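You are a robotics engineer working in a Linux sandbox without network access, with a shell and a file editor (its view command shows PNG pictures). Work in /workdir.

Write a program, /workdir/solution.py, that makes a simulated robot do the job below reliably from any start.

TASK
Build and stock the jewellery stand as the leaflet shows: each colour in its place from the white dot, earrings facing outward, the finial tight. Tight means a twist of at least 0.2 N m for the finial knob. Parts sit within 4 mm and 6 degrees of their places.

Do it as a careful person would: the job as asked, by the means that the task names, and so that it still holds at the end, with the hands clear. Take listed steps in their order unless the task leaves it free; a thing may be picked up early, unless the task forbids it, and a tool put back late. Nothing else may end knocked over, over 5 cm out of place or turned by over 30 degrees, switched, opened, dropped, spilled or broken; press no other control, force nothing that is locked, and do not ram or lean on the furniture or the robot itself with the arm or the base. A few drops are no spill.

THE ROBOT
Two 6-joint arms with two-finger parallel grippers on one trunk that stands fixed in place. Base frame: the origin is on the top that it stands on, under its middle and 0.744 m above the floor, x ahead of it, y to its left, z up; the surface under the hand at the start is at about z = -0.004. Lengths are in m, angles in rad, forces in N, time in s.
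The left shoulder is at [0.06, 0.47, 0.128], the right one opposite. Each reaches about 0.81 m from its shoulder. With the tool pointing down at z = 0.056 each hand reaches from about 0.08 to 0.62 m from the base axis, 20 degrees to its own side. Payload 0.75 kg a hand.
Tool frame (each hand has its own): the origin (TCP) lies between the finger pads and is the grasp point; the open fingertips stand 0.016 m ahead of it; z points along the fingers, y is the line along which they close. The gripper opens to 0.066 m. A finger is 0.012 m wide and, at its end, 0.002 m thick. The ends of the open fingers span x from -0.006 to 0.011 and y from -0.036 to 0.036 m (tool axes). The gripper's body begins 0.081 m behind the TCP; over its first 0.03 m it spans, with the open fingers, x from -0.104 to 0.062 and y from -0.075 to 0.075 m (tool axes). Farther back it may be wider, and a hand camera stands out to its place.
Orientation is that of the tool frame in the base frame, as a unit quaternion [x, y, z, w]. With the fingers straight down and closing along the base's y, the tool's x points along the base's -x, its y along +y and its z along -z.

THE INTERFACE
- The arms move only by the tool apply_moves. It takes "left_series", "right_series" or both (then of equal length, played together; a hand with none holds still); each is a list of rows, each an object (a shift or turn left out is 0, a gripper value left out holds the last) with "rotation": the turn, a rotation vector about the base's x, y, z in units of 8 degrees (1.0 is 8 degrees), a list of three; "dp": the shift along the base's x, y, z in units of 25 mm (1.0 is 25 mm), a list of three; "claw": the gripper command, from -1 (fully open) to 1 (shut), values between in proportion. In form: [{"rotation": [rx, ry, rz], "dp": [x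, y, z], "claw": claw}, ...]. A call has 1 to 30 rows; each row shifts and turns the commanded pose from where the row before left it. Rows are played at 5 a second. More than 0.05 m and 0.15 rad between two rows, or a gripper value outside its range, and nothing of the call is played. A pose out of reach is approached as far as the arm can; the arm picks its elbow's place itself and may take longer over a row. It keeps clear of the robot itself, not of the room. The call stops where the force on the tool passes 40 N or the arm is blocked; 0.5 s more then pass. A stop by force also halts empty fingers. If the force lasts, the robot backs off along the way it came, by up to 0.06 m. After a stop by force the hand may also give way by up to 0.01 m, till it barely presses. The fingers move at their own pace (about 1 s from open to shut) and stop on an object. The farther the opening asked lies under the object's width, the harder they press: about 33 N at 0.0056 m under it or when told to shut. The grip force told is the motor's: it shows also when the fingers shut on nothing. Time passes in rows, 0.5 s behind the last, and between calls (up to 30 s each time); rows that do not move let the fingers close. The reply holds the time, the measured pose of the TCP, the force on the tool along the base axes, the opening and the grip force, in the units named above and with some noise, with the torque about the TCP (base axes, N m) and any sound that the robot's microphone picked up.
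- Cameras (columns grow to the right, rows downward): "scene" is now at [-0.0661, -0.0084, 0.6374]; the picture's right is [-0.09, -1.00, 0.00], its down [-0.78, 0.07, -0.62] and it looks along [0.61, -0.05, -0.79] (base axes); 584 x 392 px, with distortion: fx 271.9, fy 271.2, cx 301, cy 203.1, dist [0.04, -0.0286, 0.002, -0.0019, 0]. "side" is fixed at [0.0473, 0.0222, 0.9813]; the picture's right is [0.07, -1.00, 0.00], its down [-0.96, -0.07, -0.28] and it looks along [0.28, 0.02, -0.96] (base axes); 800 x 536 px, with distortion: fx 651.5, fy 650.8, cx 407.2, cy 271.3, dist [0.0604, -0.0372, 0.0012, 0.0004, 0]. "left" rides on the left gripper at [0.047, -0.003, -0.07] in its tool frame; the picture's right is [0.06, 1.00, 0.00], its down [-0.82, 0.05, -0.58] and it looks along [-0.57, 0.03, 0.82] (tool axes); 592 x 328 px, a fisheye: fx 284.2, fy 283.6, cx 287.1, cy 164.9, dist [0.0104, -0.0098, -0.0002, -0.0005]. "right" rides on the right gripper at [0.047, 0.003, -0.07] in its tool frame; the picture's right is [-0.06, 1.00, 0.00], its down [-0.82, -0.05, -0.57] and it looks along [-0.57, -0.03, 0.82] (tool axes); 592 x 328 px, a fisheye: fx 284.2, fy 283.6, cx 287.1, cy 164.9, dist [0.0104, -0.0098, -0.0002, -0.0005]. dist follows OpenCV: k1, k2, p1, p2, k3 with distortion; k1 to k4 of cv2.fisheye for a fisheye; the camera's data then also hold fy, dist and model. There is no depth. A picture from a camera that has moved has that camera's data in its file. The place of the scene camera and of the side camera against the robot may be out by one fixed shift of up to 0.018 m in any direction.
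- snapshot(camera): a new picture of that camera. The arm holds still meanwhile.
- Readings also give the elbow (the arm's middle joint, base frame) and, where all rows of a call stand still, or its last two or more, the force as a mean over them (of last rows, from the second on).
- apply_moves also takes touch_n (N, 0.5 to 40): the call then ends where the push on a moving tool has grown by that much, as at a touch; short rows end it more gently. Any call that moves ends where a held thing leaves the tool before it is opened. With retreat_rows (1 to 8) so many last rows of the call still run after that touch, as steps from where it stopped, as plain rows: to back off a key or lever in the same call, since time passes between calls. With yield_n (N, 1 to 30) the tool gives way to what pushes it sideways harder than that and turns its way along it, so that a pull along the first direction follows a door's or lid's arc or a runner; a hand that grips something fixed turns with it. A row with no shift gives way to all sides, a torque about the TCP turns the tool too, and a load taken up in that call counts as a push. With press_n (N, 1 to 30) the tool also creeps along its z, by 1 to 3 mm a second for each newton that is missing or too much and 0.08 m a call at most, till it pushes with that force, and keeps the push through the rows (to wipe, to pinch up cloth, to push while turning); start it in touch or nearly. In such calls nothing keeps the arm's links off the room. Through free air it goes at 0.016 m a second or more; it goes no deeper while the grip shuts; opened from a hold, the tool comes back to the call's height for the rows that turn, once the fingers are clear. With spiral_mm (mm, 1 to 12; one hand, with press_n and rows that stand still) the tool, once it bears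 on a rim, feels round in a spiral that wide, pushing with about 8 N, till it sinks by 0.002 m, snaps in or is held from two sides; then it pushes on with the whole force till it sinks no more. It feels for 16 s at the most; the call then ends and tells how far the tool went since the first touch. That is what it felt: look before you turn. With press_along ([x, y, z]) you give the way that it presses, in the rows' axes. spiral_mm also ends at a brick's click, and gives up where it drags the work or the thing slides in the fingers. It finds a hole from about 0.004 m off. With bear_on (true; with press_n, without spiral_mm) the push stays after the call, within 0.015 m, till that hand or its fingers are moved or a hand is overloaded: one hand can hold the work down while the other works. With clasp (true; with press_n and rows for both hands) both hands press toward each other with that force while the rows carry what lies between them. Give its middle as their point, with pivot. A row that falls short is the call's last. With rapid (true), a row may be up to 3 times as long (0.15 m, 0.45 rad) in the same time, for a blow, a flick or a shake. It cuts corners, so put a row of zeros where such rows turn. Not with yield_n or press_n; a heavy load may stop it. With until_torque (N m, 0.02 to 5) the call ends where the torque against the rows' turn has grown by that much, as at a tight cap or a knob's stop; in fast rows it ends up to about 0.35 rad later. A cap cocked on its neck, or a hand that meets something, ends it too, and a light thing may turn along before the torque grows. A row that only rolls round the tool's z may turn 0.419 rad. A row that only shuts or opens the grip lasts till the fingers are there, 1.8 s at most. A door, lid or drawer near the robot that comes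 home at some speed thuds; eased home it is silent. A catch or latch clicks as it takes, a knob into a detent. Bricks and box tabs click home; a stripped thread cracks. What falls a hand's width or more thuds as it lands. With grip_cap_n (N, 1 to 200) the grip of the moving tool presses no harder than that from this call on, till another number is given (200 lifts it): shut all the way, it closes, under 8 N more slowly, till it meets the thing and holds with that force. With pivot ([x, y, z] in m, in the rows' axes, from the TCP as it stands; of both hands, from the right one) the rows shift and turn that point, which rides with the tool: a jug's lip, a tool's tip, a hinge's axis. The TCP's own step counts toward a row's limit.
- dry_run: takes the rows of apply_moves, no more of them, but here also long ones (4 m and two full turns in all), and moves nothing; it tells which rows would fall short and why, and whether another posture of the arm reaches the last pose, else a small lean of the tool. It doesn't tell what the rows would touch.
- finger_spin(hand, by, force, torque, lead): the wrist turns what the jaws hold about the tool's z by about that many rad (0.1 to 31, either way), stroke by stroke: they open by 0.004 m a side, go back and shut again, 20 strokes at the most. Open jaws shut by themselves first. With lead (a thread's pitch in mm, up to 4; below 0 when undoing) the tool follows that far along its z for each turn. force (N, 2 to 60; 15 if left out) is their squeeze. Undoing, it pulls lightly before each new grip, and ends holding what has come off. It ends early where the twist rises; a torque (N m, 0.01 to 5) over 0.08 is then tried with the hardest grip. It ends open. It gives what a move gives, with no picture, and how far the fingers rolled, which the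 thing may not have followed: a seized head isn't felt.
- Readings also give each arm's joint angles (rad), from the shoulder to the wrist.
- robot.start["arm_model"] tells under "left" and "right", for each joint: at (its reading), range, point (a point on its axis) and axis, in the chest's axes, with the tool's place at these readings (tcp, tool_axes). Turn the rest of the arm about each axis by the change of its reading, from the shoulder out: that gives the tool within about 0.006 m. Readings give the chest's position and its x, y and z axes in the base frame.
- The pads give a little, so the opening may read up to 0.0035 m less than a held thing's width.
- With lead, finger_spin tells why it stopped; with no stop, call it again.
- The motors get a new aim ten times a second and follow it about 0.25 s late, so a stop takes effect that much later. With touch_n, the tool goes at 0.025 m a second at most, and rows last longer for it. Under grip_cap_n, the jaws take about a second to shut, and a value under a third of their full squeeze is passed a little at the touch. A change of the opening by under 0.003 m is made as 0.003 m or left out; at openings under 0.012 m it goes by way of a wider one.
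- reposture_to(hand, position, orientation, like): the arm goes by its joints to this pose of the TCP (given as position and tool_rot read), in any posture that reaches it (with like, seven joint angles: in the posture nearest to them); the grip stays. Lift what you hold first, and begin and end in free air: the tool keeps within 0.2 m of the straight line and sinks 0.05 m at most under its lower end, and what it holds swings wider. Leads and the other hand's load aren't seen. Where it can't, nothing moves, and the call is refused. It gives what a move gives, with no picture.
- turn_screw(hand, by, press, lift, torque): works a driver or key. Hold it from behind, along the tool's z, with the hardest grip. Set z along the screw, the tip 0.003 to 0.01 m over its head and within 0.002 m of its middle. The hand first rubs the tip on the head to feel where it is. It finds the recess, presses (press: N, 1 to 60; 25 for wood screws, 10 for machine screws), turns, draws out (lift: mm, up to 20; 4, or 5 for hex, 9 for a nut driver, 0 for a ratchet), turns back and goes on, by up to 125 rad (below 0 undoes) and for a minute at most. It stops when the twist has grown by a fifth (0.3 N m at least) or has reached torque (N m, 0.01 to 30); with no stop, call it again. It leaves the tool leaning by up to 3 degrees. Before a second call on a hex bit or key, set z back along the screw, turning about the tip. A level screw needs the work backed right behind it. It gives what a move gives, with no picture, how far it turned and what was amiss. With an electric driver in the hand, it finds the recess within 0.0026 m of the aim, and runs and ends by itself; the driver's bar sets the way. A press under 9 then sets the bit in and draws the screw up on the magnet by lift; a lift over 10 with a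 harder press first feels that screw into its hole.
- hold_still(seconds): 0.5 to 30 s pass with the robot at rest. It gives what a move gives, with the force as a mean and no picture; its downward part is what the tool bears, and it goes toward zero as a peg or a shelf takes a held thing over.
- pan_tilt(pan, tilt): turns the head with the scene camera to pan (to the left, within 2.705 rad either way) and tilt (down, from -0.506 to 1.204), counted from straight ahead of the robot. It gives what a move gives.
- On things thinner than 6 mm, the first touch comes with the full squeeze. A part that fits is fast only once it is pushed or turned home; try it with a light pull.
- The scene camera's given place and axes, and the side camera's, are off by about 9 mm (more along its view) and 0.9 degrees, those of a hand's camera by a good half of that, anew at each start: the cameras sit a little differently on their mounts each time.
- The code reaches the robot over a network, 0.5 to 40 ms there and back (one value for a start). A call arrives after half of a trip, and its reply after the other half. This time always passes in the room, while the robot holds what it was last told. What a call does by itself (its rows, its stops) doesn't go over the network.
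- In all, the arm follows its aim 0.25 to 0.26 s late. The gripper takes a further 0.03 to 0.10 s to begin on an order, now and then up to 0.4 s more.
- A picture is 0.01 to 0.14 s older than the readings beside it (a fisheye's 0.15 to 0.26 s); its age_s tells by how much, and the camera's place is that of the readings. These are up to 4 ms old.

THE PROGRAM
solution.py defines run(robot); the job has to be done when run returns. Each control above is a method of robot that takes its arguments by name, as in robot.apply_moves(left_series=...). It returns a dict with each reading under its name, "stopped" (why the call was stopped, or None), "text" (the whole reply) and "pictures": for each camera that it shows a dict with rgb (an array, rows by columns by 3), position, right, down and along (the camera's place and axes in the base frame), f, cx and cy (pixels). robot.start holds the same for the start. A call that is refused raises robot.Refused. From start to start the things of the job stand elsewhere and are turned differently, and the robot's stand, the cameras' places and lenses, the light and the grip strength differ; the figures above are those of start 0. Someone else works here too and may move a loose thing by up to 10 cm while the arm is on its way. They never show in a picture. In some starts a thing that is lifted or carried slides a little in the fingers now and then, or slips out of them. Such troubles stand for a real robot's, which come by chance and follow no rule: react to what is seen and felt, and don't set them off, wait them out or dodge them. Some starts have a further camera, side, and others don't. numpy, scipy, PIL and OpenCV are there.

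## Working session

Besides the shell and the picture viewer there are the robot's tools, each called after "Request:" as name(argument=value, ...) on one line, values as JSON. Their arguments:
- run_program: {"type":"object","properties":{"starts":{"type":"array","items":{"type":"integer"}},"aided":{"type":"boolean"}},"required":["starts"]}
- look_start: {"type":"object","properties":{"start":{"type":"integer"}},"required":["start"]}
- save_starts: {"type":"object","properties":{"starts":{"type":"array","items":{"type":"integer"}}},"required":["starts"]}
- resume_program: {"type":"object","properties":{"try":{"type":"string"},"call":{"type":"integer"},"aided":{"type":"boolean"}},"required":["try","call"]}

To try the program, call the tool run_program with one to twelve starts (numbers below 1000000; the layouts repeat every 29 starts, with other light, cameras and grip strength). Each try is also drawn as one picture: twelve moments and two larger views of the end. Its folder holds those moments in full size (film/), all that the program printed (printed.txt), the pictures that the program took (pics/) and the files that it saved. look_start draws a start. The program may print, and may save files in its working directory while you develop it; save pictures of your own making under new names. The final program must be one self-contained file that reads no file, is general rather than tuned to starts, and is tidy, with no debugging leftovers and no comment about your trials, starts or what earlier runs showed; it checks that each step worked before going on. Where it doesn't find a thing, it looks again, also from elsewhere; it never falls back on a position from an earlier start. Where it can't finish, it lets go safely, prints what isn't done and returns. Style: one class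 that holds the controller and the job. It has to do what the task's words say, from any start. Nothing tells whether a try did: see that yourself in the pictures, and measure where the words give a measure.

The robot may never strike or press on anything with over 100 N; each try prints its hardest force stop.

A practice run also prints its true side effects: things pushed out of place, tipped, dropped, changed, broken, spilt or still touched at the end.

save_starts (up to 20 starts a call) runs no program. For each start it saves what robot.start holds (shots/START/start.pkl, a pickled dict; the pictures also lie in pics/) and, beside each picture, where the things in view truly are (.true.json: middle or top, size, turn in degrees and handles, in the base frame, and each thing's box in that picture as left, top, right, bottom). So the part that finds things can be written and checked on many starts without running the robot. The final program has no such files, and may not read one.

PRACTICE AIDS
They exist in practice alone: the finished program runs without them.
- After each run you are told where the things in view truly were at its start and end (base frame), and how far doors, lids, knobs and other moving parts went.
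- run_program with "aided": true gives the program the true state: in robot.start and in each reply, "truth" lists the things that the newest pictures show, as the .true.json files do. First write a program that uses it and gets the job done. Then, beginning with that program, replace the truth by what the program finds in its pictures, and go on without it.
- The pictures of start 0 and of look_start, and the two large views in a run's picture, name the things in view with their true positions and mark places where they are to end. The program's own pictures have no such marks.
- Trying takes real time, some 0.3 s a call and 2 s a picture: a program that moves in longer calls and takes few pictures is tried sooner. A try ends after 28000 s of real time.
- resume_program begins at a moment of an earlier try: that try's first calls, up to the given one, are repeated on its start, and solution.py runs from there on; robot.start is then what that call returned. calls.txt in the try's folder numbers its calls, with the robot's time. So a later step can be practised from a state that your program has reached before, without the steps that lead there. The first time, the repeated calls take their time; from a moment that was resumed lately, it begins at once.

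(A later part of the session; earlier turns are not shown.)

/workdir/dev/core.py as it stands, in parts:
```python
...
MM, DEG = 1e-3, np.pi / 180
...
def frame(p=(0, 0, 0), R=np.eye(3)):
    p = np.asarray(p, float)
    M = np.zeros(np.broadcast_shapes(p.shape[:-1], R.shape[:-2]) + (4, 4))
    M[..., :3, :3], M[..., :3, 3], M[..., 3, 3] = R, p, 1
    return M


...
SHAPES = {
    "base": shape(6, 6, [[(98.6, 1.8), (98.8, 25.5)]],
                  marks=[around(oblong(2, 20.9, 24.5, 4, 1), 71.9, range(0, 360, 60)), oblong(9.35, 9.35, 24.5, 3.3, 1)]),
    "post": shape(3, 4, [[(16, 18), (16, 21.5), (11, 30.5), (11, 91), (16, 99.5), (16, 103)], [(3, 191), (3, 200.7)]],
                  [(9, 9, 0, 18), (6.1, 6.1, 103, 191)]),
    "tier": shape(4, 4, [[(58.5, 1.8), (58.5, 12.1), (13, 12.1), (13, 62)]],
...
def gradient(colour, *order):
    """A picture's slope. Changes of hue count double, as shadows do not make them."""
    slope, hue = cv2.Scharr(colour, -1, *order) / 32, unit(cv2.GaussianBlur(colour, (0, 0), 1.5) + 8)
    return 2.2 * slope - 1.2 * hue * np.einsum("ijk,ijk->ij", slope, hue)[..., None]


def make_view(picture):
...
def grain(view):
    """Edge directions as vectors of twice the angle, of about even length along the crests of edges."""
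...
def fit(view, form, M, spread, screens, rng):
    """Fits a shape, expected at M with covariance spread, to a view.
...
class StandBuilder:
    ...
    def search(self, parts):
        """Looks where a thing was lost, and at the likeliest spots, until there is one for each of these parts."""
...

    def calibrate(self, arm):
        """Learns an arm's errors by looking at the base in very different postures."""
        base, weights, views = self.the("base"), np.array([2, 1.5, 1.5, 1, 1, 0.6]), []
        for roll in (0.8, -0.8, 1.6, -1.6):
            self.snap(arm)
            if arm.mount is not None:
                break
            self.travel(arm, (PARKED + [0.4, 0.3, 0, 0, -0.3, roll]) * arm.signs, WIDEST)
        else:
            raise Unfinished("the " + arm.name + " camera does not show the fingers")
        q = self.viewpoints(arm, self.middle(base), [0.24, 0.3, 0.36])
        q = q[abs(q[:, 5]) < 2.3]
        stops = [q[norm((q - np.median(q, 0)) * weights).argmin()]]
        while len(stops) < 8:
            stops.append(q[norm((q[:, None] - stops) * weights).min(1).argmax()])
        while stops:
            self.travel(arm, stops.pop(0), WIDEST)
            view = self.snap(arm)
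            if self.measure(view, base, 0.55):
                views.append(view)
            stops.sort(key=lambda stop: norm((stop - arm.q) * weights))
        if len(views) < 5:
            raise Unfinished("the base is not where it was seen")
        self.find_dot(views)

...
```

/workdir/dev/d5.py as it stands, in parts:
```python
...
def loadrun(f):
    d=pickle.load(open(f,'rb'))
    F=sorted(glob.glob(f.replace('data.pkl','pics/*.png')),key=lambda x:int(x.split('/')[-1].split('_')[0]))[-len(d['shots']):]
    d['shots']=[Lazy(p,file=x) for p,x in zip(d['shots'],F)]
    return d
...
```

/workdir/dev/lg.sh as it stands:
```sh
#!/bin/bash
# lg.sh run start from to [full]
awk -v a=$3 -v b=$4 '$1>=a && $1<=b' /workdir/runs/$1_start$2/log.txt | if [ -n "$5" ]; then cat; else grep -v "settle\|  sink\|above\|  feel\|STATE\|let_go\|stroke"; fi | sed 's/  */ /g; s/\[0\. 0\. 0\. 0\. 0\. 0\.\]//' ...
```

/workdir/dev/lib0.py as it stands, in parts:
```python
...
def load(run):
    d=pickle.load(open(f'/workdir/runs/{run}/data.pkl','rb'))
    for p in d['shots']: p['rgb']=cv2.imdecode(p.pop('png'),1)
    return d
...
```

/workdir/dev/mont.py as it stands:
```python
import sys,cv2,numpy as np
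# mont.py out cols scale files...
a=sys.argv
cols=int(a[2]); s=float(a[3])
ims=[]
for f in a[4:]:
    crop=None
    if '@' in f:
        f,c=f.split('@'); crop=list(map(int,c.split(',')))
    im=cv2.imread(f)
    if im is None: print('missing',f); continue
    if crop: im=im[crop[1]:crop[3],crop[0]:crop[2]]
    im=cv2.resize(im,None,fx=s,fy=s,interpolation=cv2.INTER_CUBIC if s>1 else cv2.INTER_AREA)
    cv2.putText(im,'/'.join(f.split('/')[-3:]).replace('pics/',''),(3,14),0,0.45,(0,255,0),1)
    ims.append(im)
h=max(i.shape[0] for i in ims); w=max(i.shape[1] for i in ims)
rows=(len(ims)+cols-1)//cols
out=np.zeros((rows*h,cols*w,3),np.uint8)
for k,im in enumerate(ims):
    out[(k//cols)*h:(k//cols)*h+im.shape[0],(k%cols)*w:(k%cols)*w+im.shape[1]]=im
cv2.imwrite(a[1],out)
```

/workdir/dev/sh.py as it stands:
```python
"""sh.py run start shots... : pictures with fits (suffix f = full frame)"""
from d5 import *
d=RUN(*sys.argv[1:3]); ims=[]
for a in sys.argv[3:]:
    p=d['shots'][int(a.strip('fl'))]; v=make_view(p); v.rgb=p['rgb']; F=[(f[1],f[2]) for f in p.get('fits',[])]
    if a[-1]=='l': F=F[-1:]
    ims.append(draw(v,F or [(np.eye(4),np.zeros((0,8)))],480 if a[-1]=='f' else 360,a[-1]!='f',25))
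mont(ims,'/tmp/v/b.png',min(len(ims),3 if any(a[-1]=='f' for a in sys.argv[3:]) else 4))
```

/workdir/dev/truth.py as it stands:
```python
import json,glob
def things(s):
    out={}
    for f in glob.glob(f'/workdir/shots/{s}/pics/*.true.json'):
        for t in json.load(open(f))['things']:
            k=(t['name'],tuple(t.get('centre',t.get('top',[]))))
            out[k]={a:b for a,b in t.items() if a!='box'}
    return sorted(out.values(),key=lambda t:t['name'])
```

View /tmp/v/a.png

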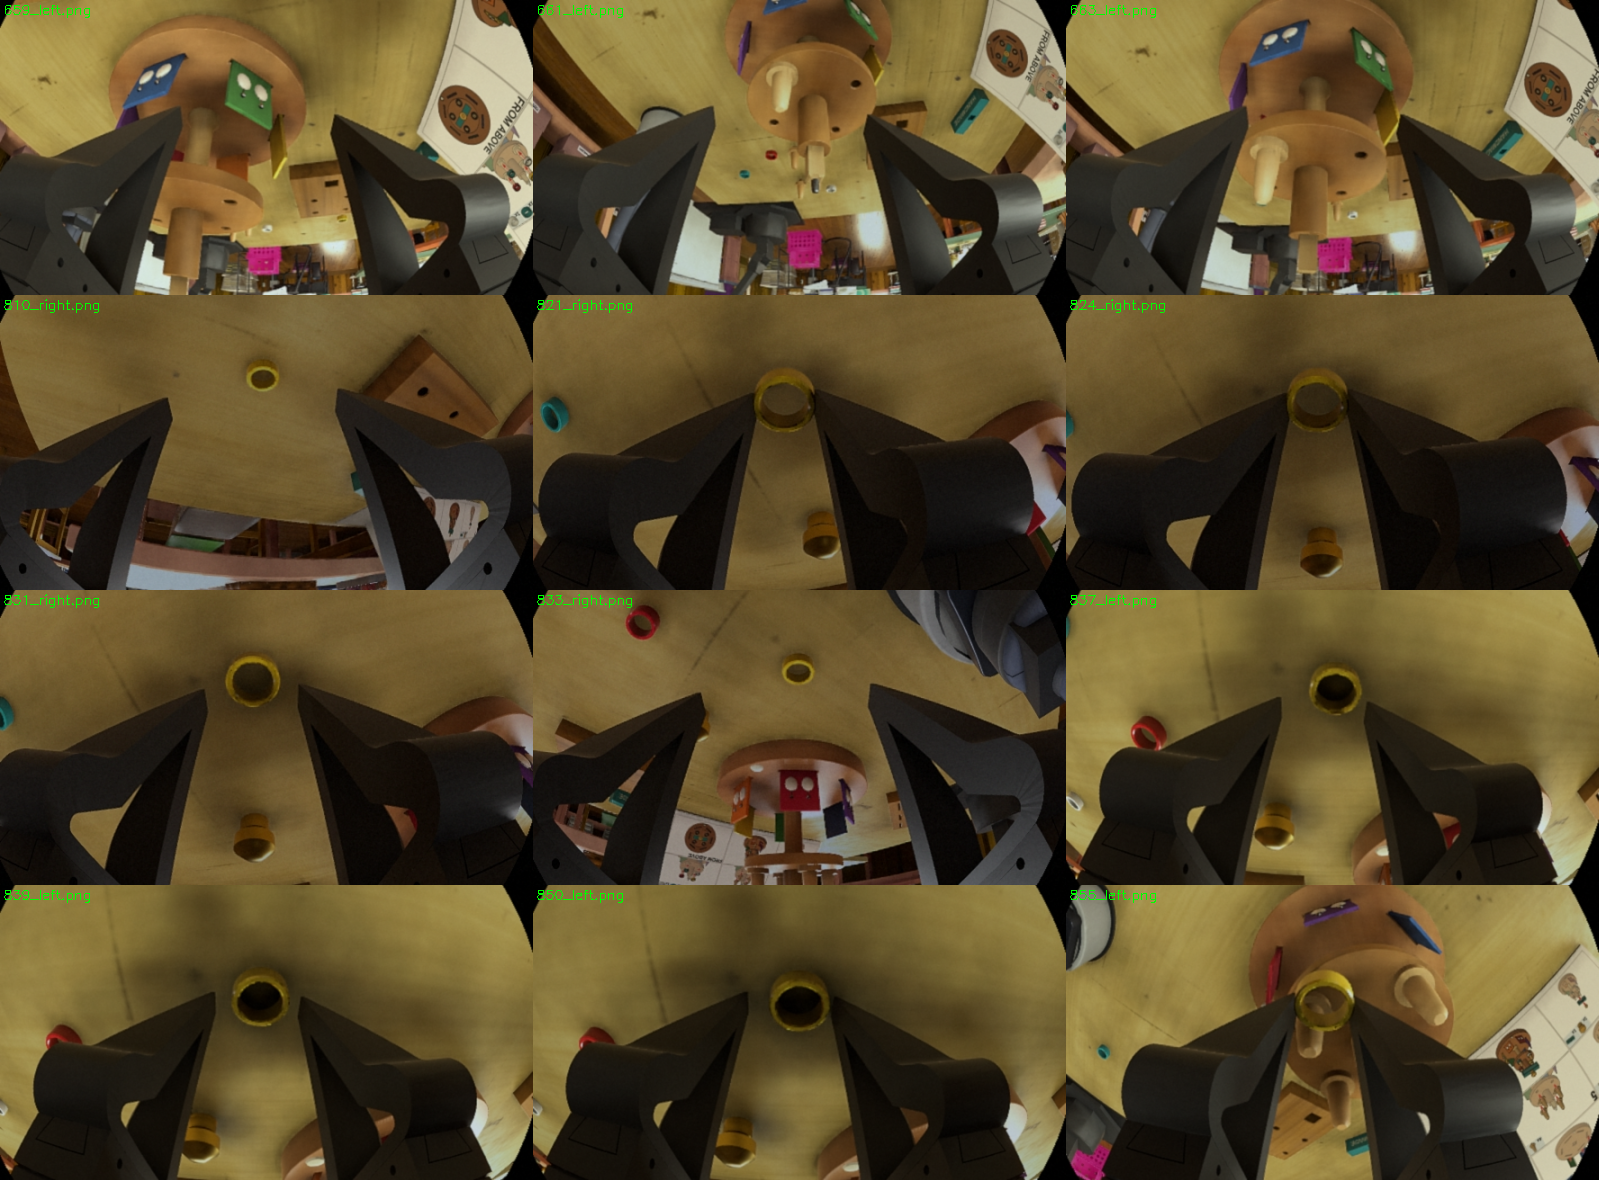

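```bash
cd /workdir/dev; cp -r src src_ctx7; cat d5.py fr.py util.py | head -90; ls ../runs | grep -v "^00\|^01[01]" | tr '\n' ' '
```

```text
from util import *
from truth import things
import glob,time,sys
class Lazy(dict):
    def __missing__(s,k):
        if k!='rgb': raise KeyError(k)
        return cv2.imread(s['file'])[...,::-1].copy()
def RUN(r,n): return loadrun(glob.glob('/workdir/runs/%s_start%s/data.pkl'%(r,n))[0])
def loadrun(f):
    d=pickle.load(open(f,'rb'))
    F=sorted(glob.glob(f.replace('data.pkl','pics/*.png')),key=lambda x:int(x.split('/')[-1].split('_')[0]))[-len(d['shots']):]
    d['shots']=[Lazy(p,file=x) for p,x in zip(d['shots'],F)]
    return d
class B(StandBuilder):
    def note(s,v,f): print('%s %d %d;'%(f.kind[:2],f.share*100,f.so*100),end=' '); return super().note(v,f)
if __name__=='__main__':
  ims=[]
  for f in sorted(glob.glob('/workdir/runs/01[12]*/data.pkl')):
    n=int(f.split('start')[1].split('/')[0]); d=loadrun(f); b=B(Replay(d)); t0=time.time()
    v=replay_view(b,d['shots'][0]); S=b.discover(v,LARGE); print(n,'%.1f'%(time.time()-t0))
    ims.append(draw(v,[(b.as_seen(v,t),visible(t.form,b.as_seen(v,t))) for t in S],400,False))
  mont(ims,'/tmp/v/b.png',4)
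"""forced replay of survey views on a saved state"""
from d5 import *
def load_state(run,n,call=None,cls=StandBuilder):
    d=RUN(run,n); F=sorted(glob.glob('/workdir/runs/%s_start%s/state_*.pkl'%(run,n)),key=lambda f:int(f.split('_')[-1][:-4]))
    f=F[0] if call is None else [x for x in F if int(x.split('_')[-1][:-4])<=call][-1]
    b=cls(Replay(d)); b.__dict__.update(pickle.load(open(f,'rb'))); return b,d
if __name__=='__main__':
  for n in sys.argv[2:]:
    b,d=load_state(sys.argv[1],n) if glob.glob('/workdir/runs/%s_start%s/state_*'%(sys.argv[1],n)) else (None,None)
    old=[(t.kind,b.middle(t)) for t in b.loose(SMALL)]; b.things=[t for t in b.things if t.kind not in SMALL]; b.hints=[]; k=0
    for p in d['shots']:
        if 'survey' in p['tag']: b.discover(replay_view(b,p),SMALL); k+=1
    print(n,k,'views',len(b.loose(SMALL)),'things; hints',[(h.kind,int(1e3*min(norm((m-h.place*b.scale)[:2]) for _,m in old))) for h in b.hints])
import pickle,core
from core import *
from lib0 import mont,plot,load
np.set_printoptions(precision=2,suppress=True,linewidth=200)
def tpose(t):
    return frame([t['centre'][0],t['centre'][1],t['foot_top_z'][0]])@turn(2,t['yaw']*DEG)
def kind(t): return t['name'].split()[-1]
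def rel(b,v,t):
    M=inverse(b.eye(v))@b.pose(t); M[:3,3]/=b.scale; return M
def draw(v,items,size=400,crop=True,pad=14):
    U=[];N=[]
    for M,E in items:
        p,n,_=trace(v,M,E[E[:,7]>0]); ok=sample(v.free,p)==255; U.append(p[ok]); N.append(n[ok])
    A=np.vstack(U); H,W=v.free.shape; a=np.array([0,0]); c=np.array([W,H])
    if crop and len(A): a=np.maximum(A.min(0)-pad,0).astype(int); c=np.minimum(A.max(0)+pad,c).astype(int)
    s=size/max(c-a); im=v.rgb if hasattr(v,'rgb') else v.colour.astype(np.uint8)
    im=im.copy(); im[cv2.morphologyEx(v.free,cv2.MORPH_GRADIENT,np.ones((2,2)))>0]=(255,0,255)
    im=cv2.resize(im[a[1]:c[1],a[0]:c[0]],None,fx=s,fy=s,interpolation=cv2.INTER_CUBIC)
    for P,Nn,col in zip(U,N,[(0,255,255),(0,255,0),(80,80,255),(255,255,255)]*9):
        for u,k in zip((P-a+.5)*s-.5,Nn):
            t=np.array([k[1],-k[0]])*min(1.5,.5*s); cv2.line(im,tuple(((u-t)*16).astype(int)),tuple(((u+t)*16).astype(int)),col,1,cv2.LINE_AA,4)
    return np.ascontiguousarray(im[::-1,::-1] if v.fisheye else im)
class Replay:
    def __init__(s,d): s.start=d['start']
    def snapshot(s,camera): return dict(pictures={camera:s.p})
def replay_view(b,p):
    b.robot.p=p; b.reading=p['read']; arm=[a for a in b.arms if a.name==p['cam']]
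    for a in b.arms: b.read(a)
    v=b.snap(*arm); v.rgb=p['rgb']; return v
LINK_MASS = np.array([0, 0.79, 0.32, 0.41, 0.115, 0.6])
LINK_CENTRE = np.array([[0, 0, 0], [0, 0, 208], [0, 0, 105], [0, 0, -48], [0, 0, 45], [-22, 0, -100]]) * MM
GIVE = np.array([0, 0.04, 0.15, 0.5, 0.35, 0]) * DEG
def weight_torque(shoulder, q):
    F = np.array(links(shoulder, q))
    centres = carry(F, LINK_CENTRE[:, None])[:, 0]
    return np.array([F[j, :3, AXES[j]] @ np.cross(LINK_MASS[j:] @ (centres[j:] - F[j, :3, 3]), -9.81 * UP)
                     for j in range(6)])
AXES=[2,1,1,2,1,2]
012_start10 012_start13 012_start16 012_start19 012_start20 012_start23 012_start24 012_start27 012_start28 012_start3 012_start5 012_start9 013_start0 014_start11 014_start14 014_start15 014_start2 014_start4 014_start6 014_start7 014_start8 015_start0 015_start21 016_start0 017_start17 017_start21 018_start17 019_start17 020_start17 021_start17 022_start30 022_start32 022_start34 022_start37 022_start39 022_start49 022_start52 022_start56 023_start34 023_start37 023_start49 023_start56 024_start60 024_start61 024_start65 024_start70 025_start60 026_start60 027_start60 028_start60 029_start62 029_start63 029_start64 029_start66 030_start63 031_start61 031_start62 031_start63 031_start67 032_start62 033_start68 033_start69 033_start71 033_start72 034_start107 034_start92 
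```

```bash
cd /workdir/dev; cat > n1.py <<'E'
from d5 import *
rng=np.random.default_rng(0); S=np.diag(np.repeat([.7*MM,.5*DEG],3)**2)
def noise(v): g=np.sqrt((v.du**2+v.dv**2).sum(2))[:110][v.free[:110]>0]; return np.percentile(g,[25,50])
def sharp(v):
    g=np.sqrt((v.du**2+v.dv**2).sum(2)); c=cv2.GaussianBlur(v.colour,(0,0),2); h=np.sqrt((gradient(c,1,0)**2+gradient(c,0,1)**2).sum(2)); m=cv2.erode(v.free,np.ones((15,15)))>0
    return np.percentile(g[m],99)/np.percentile(h[m],99)
seen=set(); R=[]
for f in sorted(glob.glob('/workdir/runs/0[23]*/data.pkl'))[::-1]:
    n=f.split('start')[1].split('/')[0]
    if n in seen: continue
    d=loadrun(f)
    for cam in('left','right'):
        X=[]
        for p in d['shots']:
            if p['cam']==cam and 'calibrate' in p['tag'] and p.get('fits'):
                v=make_view(p); M=p['fits'][0][1]; v.free[110:,:170]=0; v.free[110:,380:]=0; v.grain=grain(v)
                a=fit(v,SHAPES['base'],M,S,(),rng).share; b=fit(v,SHAPES['base'],M@frame((.02,.01,0)),S*9,(),rng).share
                X.append([*noise(v),sharp(v),v.colour[:110,100:500].mean(),a,b])
        if X: seen.add(n); R.append((np.median(X,0),n,cam[0]))
for x,n,c in sorted(R,key=lambda r:r[0][4]): print(n,c,x)
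import json
for n in(92,107):
  for cam in('left','right'):
    X=[]
    for f in sorted(glob.glob('/workdir/runs/034_start%d/pics/0[0-5]?_%s.png'%(n,cam)))[2:]:
        p=json.load(open(f[:-3]+'json')); p['rgb']=cv2.imread(f)[...,::-1]; v=make_view(p); X.append([*noise(v),sharp(v),v.colour[:110,100:500].mean()])
    print(n,cam,np.median(X,0))
E
python n1.py
```

```text
72 l [  1.71   2.8    1.89 101.28   0.71   0.15]
49 l [  2.03   3.36   1.78 118.41   0.74   0.18]
70 l [  2.47   3.74   1.88 125.96   0.76   0.19]
62 l [  2.47   3.74   1.95 124.89   0.78   0.19]
34 l [  1.78   2.85   1.66 135.06   0.79   0.19]
32 l [  3.12   4.9    1.82 160.01   0.79   0.21]
37 l [  1.85   2.84   1.87 137.76   0.79   0.15]
49 r [  1.85   3.08   1.76 129.98   0.79   0.15]
68 l [  2.78   4.18   2.21 139.57   0.79   0.22]
30 l [  2.68   4.3    2.03 169.06   0.8    0.22]
52 l [  1.76   2.9    1.94 130.62   0.8    0.2 ]
70 r [  1.83   3.01   1.96 136.49   0.81   0.19]
62 r [  2.95   4.2    1.8  125.73   0.81   0.22]
67 l [  2.37   3.64   2.   136.79   0.81   0.22]
60 l [  1.82   3.57   1.81 145.81   0.81   0.18]
32 r [  2.28   4.04   1.72 148.01   0.81   0.18]
39 l [  1.72   3.09   1.87 112.93   0.81   0.23]
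69 l [  1.93   3.47   1.87 147.26   0.82   0.22]
56 l [  2.77   4.08   1.73 125.43   0.82   0.21]
66 l [  2.33   3.61   1.89 124.83   0.82   0.19]
64 l [  1.52   2.61   2.01 106.44   0.82   0.17]
61 l [  3.22   5.15   1.74 166.31   0.82   0.22]
72 r [  2.06   3.36   2.08 113.49   0.82   0.2 ]
64 r [  3.1    4.48   1.8  131.65   0.82   0.21]
37 r [  2.39   3.92   1.81 160.31   0.82   0.2 ]
30 r [  2.75   4.66   1.67 191.16   0.83   0.21]
69 r [  2.65   4.09   1.78 161.67   0.83   0.2 ]
63 l [  2.52   3.98   1.72 155.3    0.84   0.22]
65 r [  2.84   4.5    1.95 144.63   0.84   0.23]
71 l [  2.27   3.46   1.95 115.49   0.84   0.21]
68 r [  2.47   4.03   1.97 134.77   0.85   0.21]
65 l [  2.52   3.71   2.   129.82   0.85   0.25]
66 r [  2.32   3.81   1.74 144.14   0.85   0.19]
34 r [  1.58   2.49   1.84 115.94   0.86   0.17]
39 r [  1.86   3.18   2.02 111.77   0.87   0.18]
71 r [  2.15   3.48   1.98 121.3    0.88   0.19]
56 r [  2.88   4.72   2.12 138.4    0.88   0.2 ]
60 r [  2.23   3.97   1.81 173.92   0.88   0.2 ]
63 r [  2.23   3.92   1.77 163.49   0.88   0.2 ]
67 r [  2.8    4.17   2.12 124.17   0.88   0.22]
52 r [  2.86   4.17   1.91 133.48   0.89   0.22]
61 r [  3.21   4.89   1.93 152.01   0.89   0.23]
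92 left [  1.75   2.7    2.01 102.48]
92 right [ 1.99  2.85  2.01 77.57]
107 left [  1.91   3.4    2.06 132.43]
107 right [  2.7    4.05   1.93 139.08]
```

```bash
cd /workdir/dev; cat > n2.py <<'E'
import glob,re,collections,numpy as np
D=collections.defaultdict(list)
for f in glob.glob('/workdir/runs/0[23]*/log.txt'):
    if int(f.split('/')[3][:3])<23: continue
    for l in open(f):
        m=re.search(r'see (\w+) ([\d./]+) len(\d+)',l)
        if m and int(m[3])>0: D[m[1]].append(max(map(float,m[2].split('/'))))
print('      ',np.arange(0,100,5))
for k,v in D.items(): print(k,len(v),np.histogram(v,np.arange(0,1.01,.05))[0])
E
python n2.py; cat > n3.py <<'E'
import glob,cv2,numpy as np
for cam in('scene','left','right'):
  R=[]
  for r in sorted(glob.glob('/workdir/runs/0[123][1-4]_*')):
    F=sorted(glob.glob(r+'/pics/*_%s.png'%cam))[1::(1 if cam=='scene' else 6)][:15]
    if len(F)>1: x=[np.percentile(cv2.imread(f).mean(2),75) for f in F]; R.append((int(np.median(x)),int(np.std(x)),r.split('start')[1]))
  R.sort(); print(cam,R[:4],R[len(R)//2],R[-2:])
E
python n3.py
```

```text
       [ 0  5 10 15 20 25 30 35 40 45 50 55 60 65 70 75 80 85 90 95]
card 992 [  1   1   6   2  16  18   9  13  17  26  25  45  63  84  76 146 202 137
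  97   8]
post 213 [ 0  0  1  1  1  9 11  7  6  5 13 25 16 46 35 28  7  0  2  0]
tier 201 [ 0  1  0  0  1  2  4  1  0  1  2 20 13 41 28 39 37  9  1  1]
cone 127 [ 0  0  1  0  0  0  1  9  5  9  8 10 12 23 16 21 11  1  0  0]
ring 131 [ 0  2  1  1  0  1  1  0  0  3  7 19 10 25 13 20 20  7  1  0]
sign 158 [ 1  0  0  0  0  6 18 23  6  0  2  3  0  3  6  7 19 27 36  1]
finial 180 [ 0  0  0  0  0  0  0  0  0  0  3  7 16 41 55 22 29  5  2  0]
base 412 [  0   2   1   1   0   0   3   2   3   3   6  18  14  29  27  93 131  70
   9   0]
rack 5 [0 0 0 0 0 0 0 0 0 0 0 0 1 3 0 0 0 1 0 0]
scene [(124, 0, '52'), (126, 1, '56'), (127, 1, '56'), (136, 5, '92')] (170, 1, '16') [(212, 0, '61'), (212, 0, '61')]
left [(115, 10, '92'), (120, 15, '56'), (121, 10, '39'), (121, 24, '49')] (152, 12, '7') [(203, 10, '9'), (206, 14, '61')]
right [(82, 12, '92'), (90, 36, '56'), (115, 2, '8'), (120, 20, '72')] (152, 1, '3') [(192, 7, '60'), (198, 27, '63')]
```

```bash
cd /workdir/runs/034_start107; awk '$1>740' calls.txt | awk '{d=$2-t; t=$2; printf "%s", ($4=="snapshot"? " S" $1 " " : (d>3?"T":"."))}'; echo; ls pics | grep png | sort -n | tail -52 | tr '\n' ' ' | sed 's/.png//g; s/_left/l/g; s/_right/r/g; s/_scene/S/g'
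```

```text
 S741 ..T S745 .. S748 ..........T S760 T S762 T S764 .. S767 . S769 ..T S773 .. S776 ..........T S788 T S790 T S792 ... S796 .. S799 ..T S803 .. S806 ........ S815 .... S820 T S822 ...............T S839 ...............T S856 ..............T S872 ..................T S892 ...............T S909 ................T S927 .................T S946 ..............T S962 ..............T S978 ...............T S995 ...............T S1012 ................T S1030 ..............T S1046 ...................T S1067 ..........................T S1095 ................. S1113 . S1115 .......................T S1140 ...................T. S1162 T S1164 ........................T S1190 ................ S1207 T
758l 760l 762l 764l 769l 772l 789l 791l 793l 797l 799l 803l 806l 819l 821l 823l 826l 828l 832l 835l 847l 849l 851l 855l 859l 863l 866l 875l 880l 882l 899l 917l 933l 953l 971l 989l 1009l 1025l 1041l 1058l 1076l 1094l 1110l 1132l 1160l 1178l 1180l 1206l 1228l 1230l 1257l 1274l 
```

```bash
cd /workdir/runs/034_start107/pics; python /workdir/dev/mont.py /tmp/v/a.png 4 1.3 $(for k in 882 1076 1094 1110 1132 1160 1178 1180 1206 1228 1257 1274; do echo ${k}_left.png@140,0,440,260; done)
```

```text
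(no output)
```

View /tmp/v/a.png

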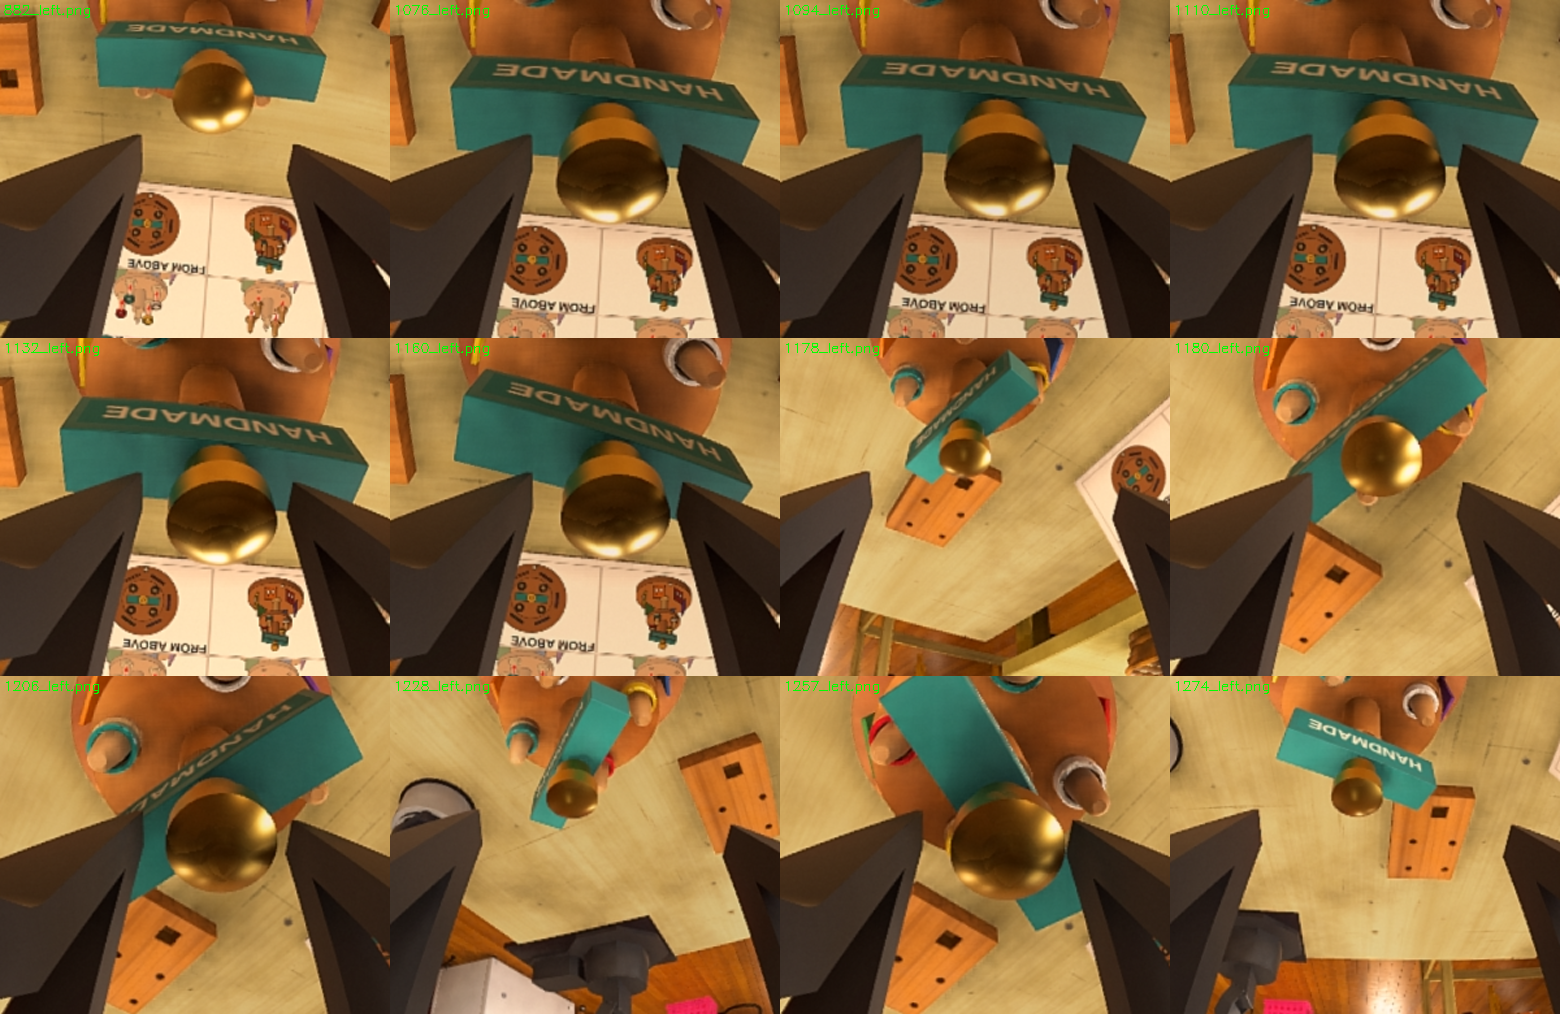

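```bash
cd /workdir/dev; for n in 68 69 71 72; do echo == $n; grep -h "PICK\|DROP\|TROUBLE\|FALLEN\|HANDOVER\|FORGET" ../runs/033_start$n/log.txt | grep -v FORGET | sed 's/  */ /g; s/ t[0-9]* / /; s/ card//' | cut -c1-70 | tr '\n' ';'; echo; done
```

```text
== 68
91 PICK green left tilt -0 w3 h56;100 DROP green 0.17 [0.36 0.31 0.08];101 TROUBLE green it slipped from the fingers;116 FALLEN green [0.38 0.23 0.01] tilt 90;118 PICK green left tilt -90 w40 h10;146 HANDOVER;155 PICK green right tilt -0 w3 h56;170 TROUBLE green the hand cannot bring it there;172 TROUBLE green the hand cannot bring it there;174 TROUBLE green the hand cannot bring it there;176 TROUBLE green the hand cannot bring it there;178 TROUBLE green the hand cannot bring it there;
== 69
95 PICK green left tilt -0 w3 h56;104 DROP green 1.20 [0.28 0.25 0.05];105 TROUBLE green it slipped from the fingers;119 FALLEN green [0.29 0.27 0.02] tilt 2;136 FALLEN green [0.29 0.27 0.02] tilt 1;148 FALLEN green [0.29 0.27 0.02] tilt 1;154 TROUBLE green it cannot be found;168 FALLEN green [0.29 0.27 0.07] tilt 178;170 PICK green left tilt -0 w3 h56;178 HANDOVER;323 PICK blue left tilt -0 w3 h56;334 DROP blue 0.22 [0.3 0.35 0.12];335 TROUBLE blue it slipped from the fingers;348 FALLEN blue [0.33 0.37 0. ] tilt 89;350 TROUBLE blue neither hand can bring it there;352 TROUBLE blue neither hand can bring it there;354 TROUBLE blue neither hand can bring it there;356 TROUBLE blue neither hand can bring it there;358 TROUBLE blue neither hand can bring it there;360 PICK purple left tilt -0 w3 h56;369 DROP purple 0.08 [0.22 0.31 0.09];370 TROUBLE purple it slipped from the fingers;382 FALLEN purple [0.28 0.31 0.06] tilt 130;384 PICK purple left tilt -90 w40 h10;409 HANDOVER;418 PICK purple right tilt -0 w3 h56;496 PICK purple left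 tilt -0 w3 h56;527 PICK yellow left tilt -0 w3 h56;537 DROP yellow 0.04 [0.22 0.38 0.08];538 TROUBLE yellow it slipped from the fingers;550 FALLEN yellow [0.22 0.39 0.03] tilt 118;552 PICK yellow left tilt -80 w40 h50;556 TROUBLE yellow the left hand was stopped;558 PICK yellow left tilt -80 w40 h50;562 TROUBLE yellow the left hand was stopped;564 PICK yellow left tilt -80 w40 h50;568 TROUBLE yellow the left hand was stopped;570 PICK yellow left tilt 80 w40 h50;575 TROUBLE yellow the left hand was stopped;577 PICK yellow left tilt -80 w40 h50;584 TROUBLE yellow the left hand was stopped;586 PICK orange left tilt -0 w3 h56;594 DROP orange 0.80 [0.23 0.25 0.04];595 TROUBLE orange it slipped from the fingers;610 FALLEN orange [0.24 0.26 0.07] tilt 176;612 PICK orange left tilt -0 w3 h56;620 HANDOVER;648 PICK orange left tilt -0 w3 h56;678 PICK red left tilt -0 w3 h56;688 DROP red 0.25 [0.27 0.32 0.09];689 TROUBLE red it slipped from the fingers;702 FALLEN red [0.23 0.31 0.02] tilt 90;704 PICK red left tilt -90 w40 h10;733 HANDOVER;743 PICK red right tilt -0 w3 h56;968 TROUBLE red it does not go in;1223 TROUBLE red it does not go in;1256 TROUBLE red it cannot be found;1272 FALLEN red [0.35 0.01 0.05] tilt 112;1274 PICK red left tilt 60 w3 h56;1291 HANDOVER;1321 PICK red left tilt -10 w3 h56;
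== 71
119 PICK green left tilt -10 w3 h56;128 DROP green 0.79 [0.25 0.21 0.03];129 TROUBLE green it slipped from the fingers;143 FALLEN green [0.27 0.22 0.06] tilt 177;145 PICK green left tilt -10 w3 h56;153 HANDOVER;184 PICK blue left tilt -20 w3 h56;192 DROP blue 1.02 [0.22 0.34 0.04];193 TROUBLE blue it slipped from the fingers;205 FALLEN blue [0.23 0.37 0.02] tilt 48;207 PICK blue left tilt -80 w40 h30;234 HANDOVER;243 PICK blue right tilt -0 w3 h56;462 TROUBLE blue it does not go in;707 TROUBLE blue it does not go in;936 TROUBLE blue it does not go in;1187 TROUBLE blue it does not go in;1439 TROUBLE blue it does not go in;
== 72
118 PICK green left tilt -0 w3 h56;126 DROP green 0.52 [0.3 0.2 0.03];127 TROUBLE green it slipped from the fingers;142 FALLEN green [0.3 0.21 0.08] tilt 178;158 FALLEN green [0.3 0.21 0.08] tilt 177;172 FALLEN green [0.31 0.21 0.08] tilt 178;186 FALLEN green [0.3 0.21 0.08] tilt 179;200 FALLEN green [0.3 0.21 0.08] tilt 179;200 TROUBLE green it cannot be found;214 FALLEN green [0.3 0.21 0.07] tilt 178;216 PICK green left tilt -10 w3 h56;226 HANDOVER;255 PICK green right tilt -0 w3 h56;285 PICK blue left tilt -0 w3 h56;294 DROP blue 0.61 [0.22 0.32 0.04];295 TROUBLE blue it slipped from the fingers;309 FALLEN blue [0.23 0.34 0.02] tilt 2;324 FALLEN blue [0.22 0.33 0.07] tilt 177;326 PICK blue left tilt -0 w3 h56;335 HANDOVER;368 PICK purple left tilt -0 w3 h56;380 DROP purple 0.34 [0.24 0.18 0.12];381 TROUBLE purple it slipped from the fingers;396 FALLEN purple [0.21 0.18 0. ] tilt 89;398 PICK purple left tilt -90 w40 h50;427 HANDOVER;436 PICK purple right tilt -0 w3 h56;648 TROUBLE purple it does not go in;786 TROUBLE purple it did not stay in its place;802 FALLEN purple [ 0.29 -0. 0.05] tilt 105;804 TROUBLE purple neither hand can bring it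 there;806 TROUBLE purple neither hand can bring it there;808 TROUBLE purple neither hand can bring it there;811 PICK yellow left tilt -10 w3 h56;821 DROP yellow 0.65 [0.18 0.3 0.04];822 TROUBLE yellow it slipped from the fingers;836 FALLEN yellow [0.18 0.31 0.02] tilt 1;838 PICK yellow left tilt -0 w3 h56;847 TROUBLE yellow the fingers missed it;849 PICK yellow left tilt -0 w3 h56;859 TROUBLE yellow the fingers missed it;861 PICK yellow left tilt -0 w3 h56;870 TROUBLE yellow the fingers missed it;876 TROUBLE yellow it cannot be found;890 FALLEN yellow [0.3 0.21 0.02] tilt 34;907 FALLEN yellow [0.19 0.36 0.03] tilt 89;921 FALLEN yellow [0.23 0.31 0.03] tilt 92;935 FALLEN yellow [0.19 0.31 0.08] tilt 180;937 PICK yellow left tilt -20 w3 h56;948 TROUBLE yellow the fingers missed it;950 PICK orange left tilt -0 w3 h56;959 DROP orange 0.45 [0.25 0.18 0.03];960 TROUBLE orange it slipped from the fingers;976 FALLEN orange [0.26 0.19 0.08] tilt 178;980 PICK orange left tilt -0 w3 h56;988 TROUBLE orange it slipped from the fingers;1002 FALLEN orange [0.26 0.19 0.07] tilt 178;1004 PICK orange left tilt -0 w3 h56;1012 HANDOVER;1061 PICK red left tilt -0 w3 h56;1070 DROP red 1.08 [0.25 0.27 0.05];1071 TROUBLE red it slipped from the fingers;1085 FALLEN red [0.26 0.28 0.08] tilt 179;1089 PICK red left tilt -0 w3 h56;1100 TROUBLE red the fingers missed it;1102 PICK red left tilt -0 w3 h56;1112 TROUBLE red the fingers missed it;1114 PICK red left tilt -10 w3 h56;1124 TROUBLE red the fingers missed it;1126 PICK red left tilt -0 w3 h56;1136 TROUBLE red the fingers missed it;1138 PICK red left tilt -10 w3 h56;1148 TROUBLE red the fingers missed it;
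```

```bash
cd /workdir/dev; ./lg.sh 033 71 234 285 full | cut -c1-110; echo; ./lg.sh 033 72 836 847 full | cut -c1-110; cat tr.py
```

```text
234 t579 above [ 0. -0.1 0.1] F [-0. -0. -4.] o37.3 
234 t579 HANDOVER
236 t585 see card 0.28/0.85 len487 sur0.6 MOVED [ 0.3 1.5 -4.8 7.3 -0.3 0.2] #84
241 t596 ear 1.04
241 t596 ear 0.82
241 t596 ear 0.73
241 t596 ear 0.52
243 t607 PICK card blue right tilt -0 w3 h56
246 t614 see card 0.82/0.83 len405 sur0.9 [-0.3 -1.9 -0.2 -0.1 0.1 -1. ] #87
247 t616 settle [ 0.1 1. -1.2] F [3. 9. 6.] o15.4 
248 t617 settle [ 0.1 0.4 -1.6] F [3. 9. 6.] o15.4 
249 t617 see card 0.79/0.79 len343 sur0.3 [ 0.1 -0. -0. -0. -0. 0.1] #88
250 t619 settle [ 0.6 0.1 -1.8] F [3. 8. 6.] o15.4 
251 t620 settle [ 0.3 -0.2 -1.4] F [4. 8. 6.] o15.4 
252 t620 see card 0.73 len382 sur1.8 [ 0.1 -0.1 0.1 0. -0. 0. ] #89
253 t621 fingers 2.6 33.0
254 t622 fingers 65.9 0.1
255 t624 above [-0.3 -0. 2.6] F [-3. -8. -7.] o2.6 
258 t640 INSERT 0.015
259 t640 see card 0.65/0.64 len254 sur1.3 [ 0.2 -0.1 0.2 0.2 -0. 0.6] #90
259 t640 see base 0.84/0.84 len771 sur0.7 [-0.8 0. -0.4 -0. 0. -0.1] #90
260 t642 feel [0.2 0.1 2.2] F [-5. -7. -2.] o2.6 rel [-0. 0.5 37.1] tilt 0.4
261 t644 feel [-0.6 -0.8 -0.3] F [1. 2. 2.] o2.6 rel [-0.7 -1. 23.7] tilt 0.3
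262 t644 see base 0.82/0.83 len697 sur1.8 [ 0. -0.3 0. -0.1 -0. 0. ] #91
263 t645 settle [-0.9 -1.1 -0.9] F [1. 2. 2.] o2.6 rel [-1. -1.2 17.1] tilt 0.1
264 t647 settle [-0.3 -0.3 1.8] F [-6. -7. -1.] o2.6 rel [-0.4 -0.4 19.8] tilt 0.1
265 t648 sink [ 0. -0.1 0.8] F [0. 0. 2.] o2.6 rel [-0.3 -0.4 17.6] tilt 0.0
266 t650 sink [ 0.2 0.1 -0.3] F [1. 1. 2.] o2.6 rel [-0.2 -0.2 14.3] tilt 0.0
267 t651 sink [0.5 0.1 1.4] F [1. 1. 2.] o2.6 rel [ 0.2 -0.1 12.7] tilt 0.0
268 t653 sink [0.6 0.5 1. ] F [3. 4. 7.] o2.6 rel [ 0.4 0.5 10.7] tilt 0.2
269 t654 feel [-0.1 0.2 -2.9] F [-1. -1. -3.] o2.6 rel [ 0. 0.5 17.1] tilt 0.1
270 t656 settle [ 0.2 0.4 -0.8] F [4. 6. 0.] o2.6 rel [ 0. 0.4 17.2] tilt 0.1
271 t657 sink [-0.4 -0.8 -2.5] F [2. 3. 4.] o2.6 rel [-0.4 -0.5 11.7] tilt 0.1
272 t659 sink [0.1 0.3 2.8] F [0. 1. 2.] o2.6 rel [ 0.3 0.9 11.5] tilt 0.2
273 t660 sink [0.4 0.2 1.8] F [3. 5. 7.] o2.6 rel [ 0.5 0.9 10.3] tilt 0.3
274 t662 feel [-0.1 -0.6 -4.5] F [-1. -0. -3.] o2.6 rel [ 0.2 0.1 15.5] tilt 0.3
275 t663 settle [ 0.5 -0.3 -0.9] F [ 5. 6. -0.] o2.6 rel [-0.1 0.2 17.1] tilt 0.1
276 t665 sink [-0.4 -1. -2. ] F [-2. -4. -0.] o2.6 rel [-0.4 -1. 12.1] tilt 0.1
277 t666 sink [0.4 0.1 1.5] F [-2. -3. 3.] o2.6 rel [ 0.5 0.6 10.6] tilt 0.3
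278 t668 sink [0.7 0.4 2.7] F [1. 2. 4.] o2.6 rel [ 0.8 1. 10.3] tilt 0.5
279 t670 sink [0.7 0.3 2.9] F [-4. -6. 1.] o2.6 rel [ 1. 0.8 10.2] tilt 0.4
280 t671 feel [ 0.6 0.1 -2.7] F [ 2. 2. -2.] o2.6 rel [ 1.7 0.8 17.3] tilt 0.3
281 t672 settle [-0.1 -0.7 -2.3] F [ 5. 7. -0.] o2.6 rel [-0.3 -1.7 15.7] tilt 0.3
282 t674 sink [ 0.1 -0.2 -0.8] F [-2. -2. 1.] o2.6 rel [-0.1 -1.9 11.9] tilt 0.2
283 t676 sink [ 0.1 -0.2 3. ] F [-0. -0. 3.] o2.6 rel [-0.1 -1.9 11.9] tilt 0.2
284 t677 sink [ 0.1 -0.2 3. ] F [-1. -1. 3.] o2.6 rel [-0.1 -1.8 11.9] tilt 0.2
285 t679 feel [-0.8 -0.8 -2.8] F [-1. -0. -3.] o2.6 rel [-1.2 -2.9 17.2] tilt 0.6

836 t1859 tumble [0.18 0.31 0.02] tilt 1 #196
836 t1859 FALLEN yellow card [0.18 0.31 0.02] tilt 1
836 t1859 see card 0.52 len219 sur0.5 [-0.2 -0.1 -0.1 0.2 0.7 -0.1] #196
836 t1859 see card 0.44 len207 sur0.6 BAD  #196
836 t1859 see card 0.56 len262 sur0.9 [-0.3 -0.3 0. -0.3 0.2 0.1] #196
838 t1866 see card 0.49 len250 sur2.7 [-0.1 -0.7 0.5 2.8 2. 0. ] #197
838 t1866 PICK card yellow left tilt -0 w3 h56
840 t1871 see card 0.57/0.43 len293 sur3.0 [ 0.1 0.3 1. -1.8 -0.6 0.2] #198
841 t1873 settle [ 0.2 0.4 -0.1] F [1. 0. 3.] o16.3 
842 t1873 see card 0.63/0.67 len333 sur2.3 [ 0. 0.6 -0. -0.1 -0. 0.1] #199
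843 t1874 settle [-0.5 0.1 0.6] F [1. 0. 2.] o16.3 
844 t1874 see card 0.56 len324 sur1.7 [ 0. 0.1 -0. -0.1 -0. 0.1] #200
845 t1876 fingers 0.0 22.3
846 t1876 fingers 16.1 0.0
847 t1879 above [ 0.4 -1. 1.3] F [ 1. -0. -4.] o16.1 
847 t1879 TROUBLE yellow card the fingers missed it
847 t1879 STATE yellow card
"""tr.py run start kind: when did a (unique) truth thing move"""
from d5 import *
d=RUN(*sys.argv[1:3]); last=None
for k,p in enumerate(d['shots']):
    for x in p.get('truth') or []:
        if kind(x)==sys.argv[3] and (last is None or norm(np.subtract(x['centre'],last))>.0015): last=x['centre']; print(k,p['call'],p['tag'][-40:],x['centre'],x['tilt'])
```

```bash
cd /workdir/dev; python sh.py 033 71 89l 90f 91f; cp /tmp/v/b.png /tmp/v/c.png; python sh.py 033 72 197l 198l 199l 200l; python mont.py /tmp/v/a.png 1 1 /tmp/v/c.png /tmp/v/b.png; ./lg.sh 033 71 160 182 full | cut -c1-110
```

```text
160 t441 ear 1.16
160 t441 ear 0.74
162 t450 INSERT 0.015
163 t450 see card 0.69/0.70 len292 sur1.3 [ 0.5 -0.1 -0. -0. -0.3 0.1] #67
163 t450 see base 0.81/0.81 len814 sur1.1 [-0.7 -0. 0.4 0. 0. 0. ] #67
164 t452 feel [-1.2 -0. -5.1] F [ 4. -11. 1.] o2.6 rel [-1.1 0.3 29.9] tilt 0.3
165 t453 feel [ 0.1 -0.5 1.7] F [ 1. -2. 1.] o2.6 rel [ 0. -0.6 25.7] tilt 0.2
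166 t453 see base 0.85/0.85 len706 sur0.6 [ 0.1 -0.1 -0.1 -0. 0. 0. ] #68
167 t455 settle [ 0.5 -0.2 4. ] F [ 1. -1. 2.] o2.6 rel [ 0.7 -0.4 22. ] tilt 0.3
168 t456 settle [-0.1 -0.6 2.7] F [ 0. -2. 2.] o2.6 rel [-0.1 -0.8 20.7] tilt 0.3
169 t458 sink [-0.3 -0.2 1.5] F [ 0. -1. 2.] o2.6 rel [-0.4 -0.9 19.2] tilt 0.1
170 t459 sink [-0.1 -0.3 1.6] F [-1. 3. -1.] o2.6 rel [-0.3 -1.2 17.7] tilt 0.3
171 t461 sink [-0.2 -0.6 1.2] F [ 2. -4. 2.] o2.6 rel [-0.4 -1.6 15.9] tilt 0.4
172 t462 sink [-0.1 0. 0.1] F [ 1. -2. 2.] o2.6 rel [-0.2 -0.9 13. ] tilt 0.3
173 t464 sink [ 0.3 -0.6 1.8] F [ 1. -2. 2.] o2.6 rel [ 0.4 -1.6 11.8] tilt 0.5
174 t465 sink [ 0. -0.5 1.2] F [ 1. -2. 3.] o2.6 rel [ 0. -1.5 10. ] tilt 0.4
175 t467 sink [-0.1 -0.2 -0.6] F [ 0. -0. 2.] o2.6 rel [-0.2 -1.2 6.4] tilt 0.4
176 t468 sink [-0.2 -0.1 1.2] F [0. 0. 1.] o2.6 rel [-0.5 -1.1 4.6] tilt 0.3
177 t470 sink [-0.3 -0.4 -0.3] F [ 2. -6. 4.] o2.6 rel [-0.6 -1.7 1.3] tilt 0.5
178 t471 sink [-1.1 -2.3 1.6] F [ 1. -7. 10.] o2.6 rel [-1.2 -4. 0.6] tilt 1.0
179 t473 let_go [0.4 0.7 0.4] F [-2. 4. 1.] o2.6 rel [-0.9 -3.2 1. ] tilt 0.8
180 t474 fingers 15.7 0.0
181 t476 above [-0. 0.5 -6.9] F [-0. 1. -3.] o15.7 
182 t476 see card 0.80 len228 sur1.9 [ 0.6 0.4 0.1 -2.5 0. -0.2] #69
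182 t476 STATE blue card
```

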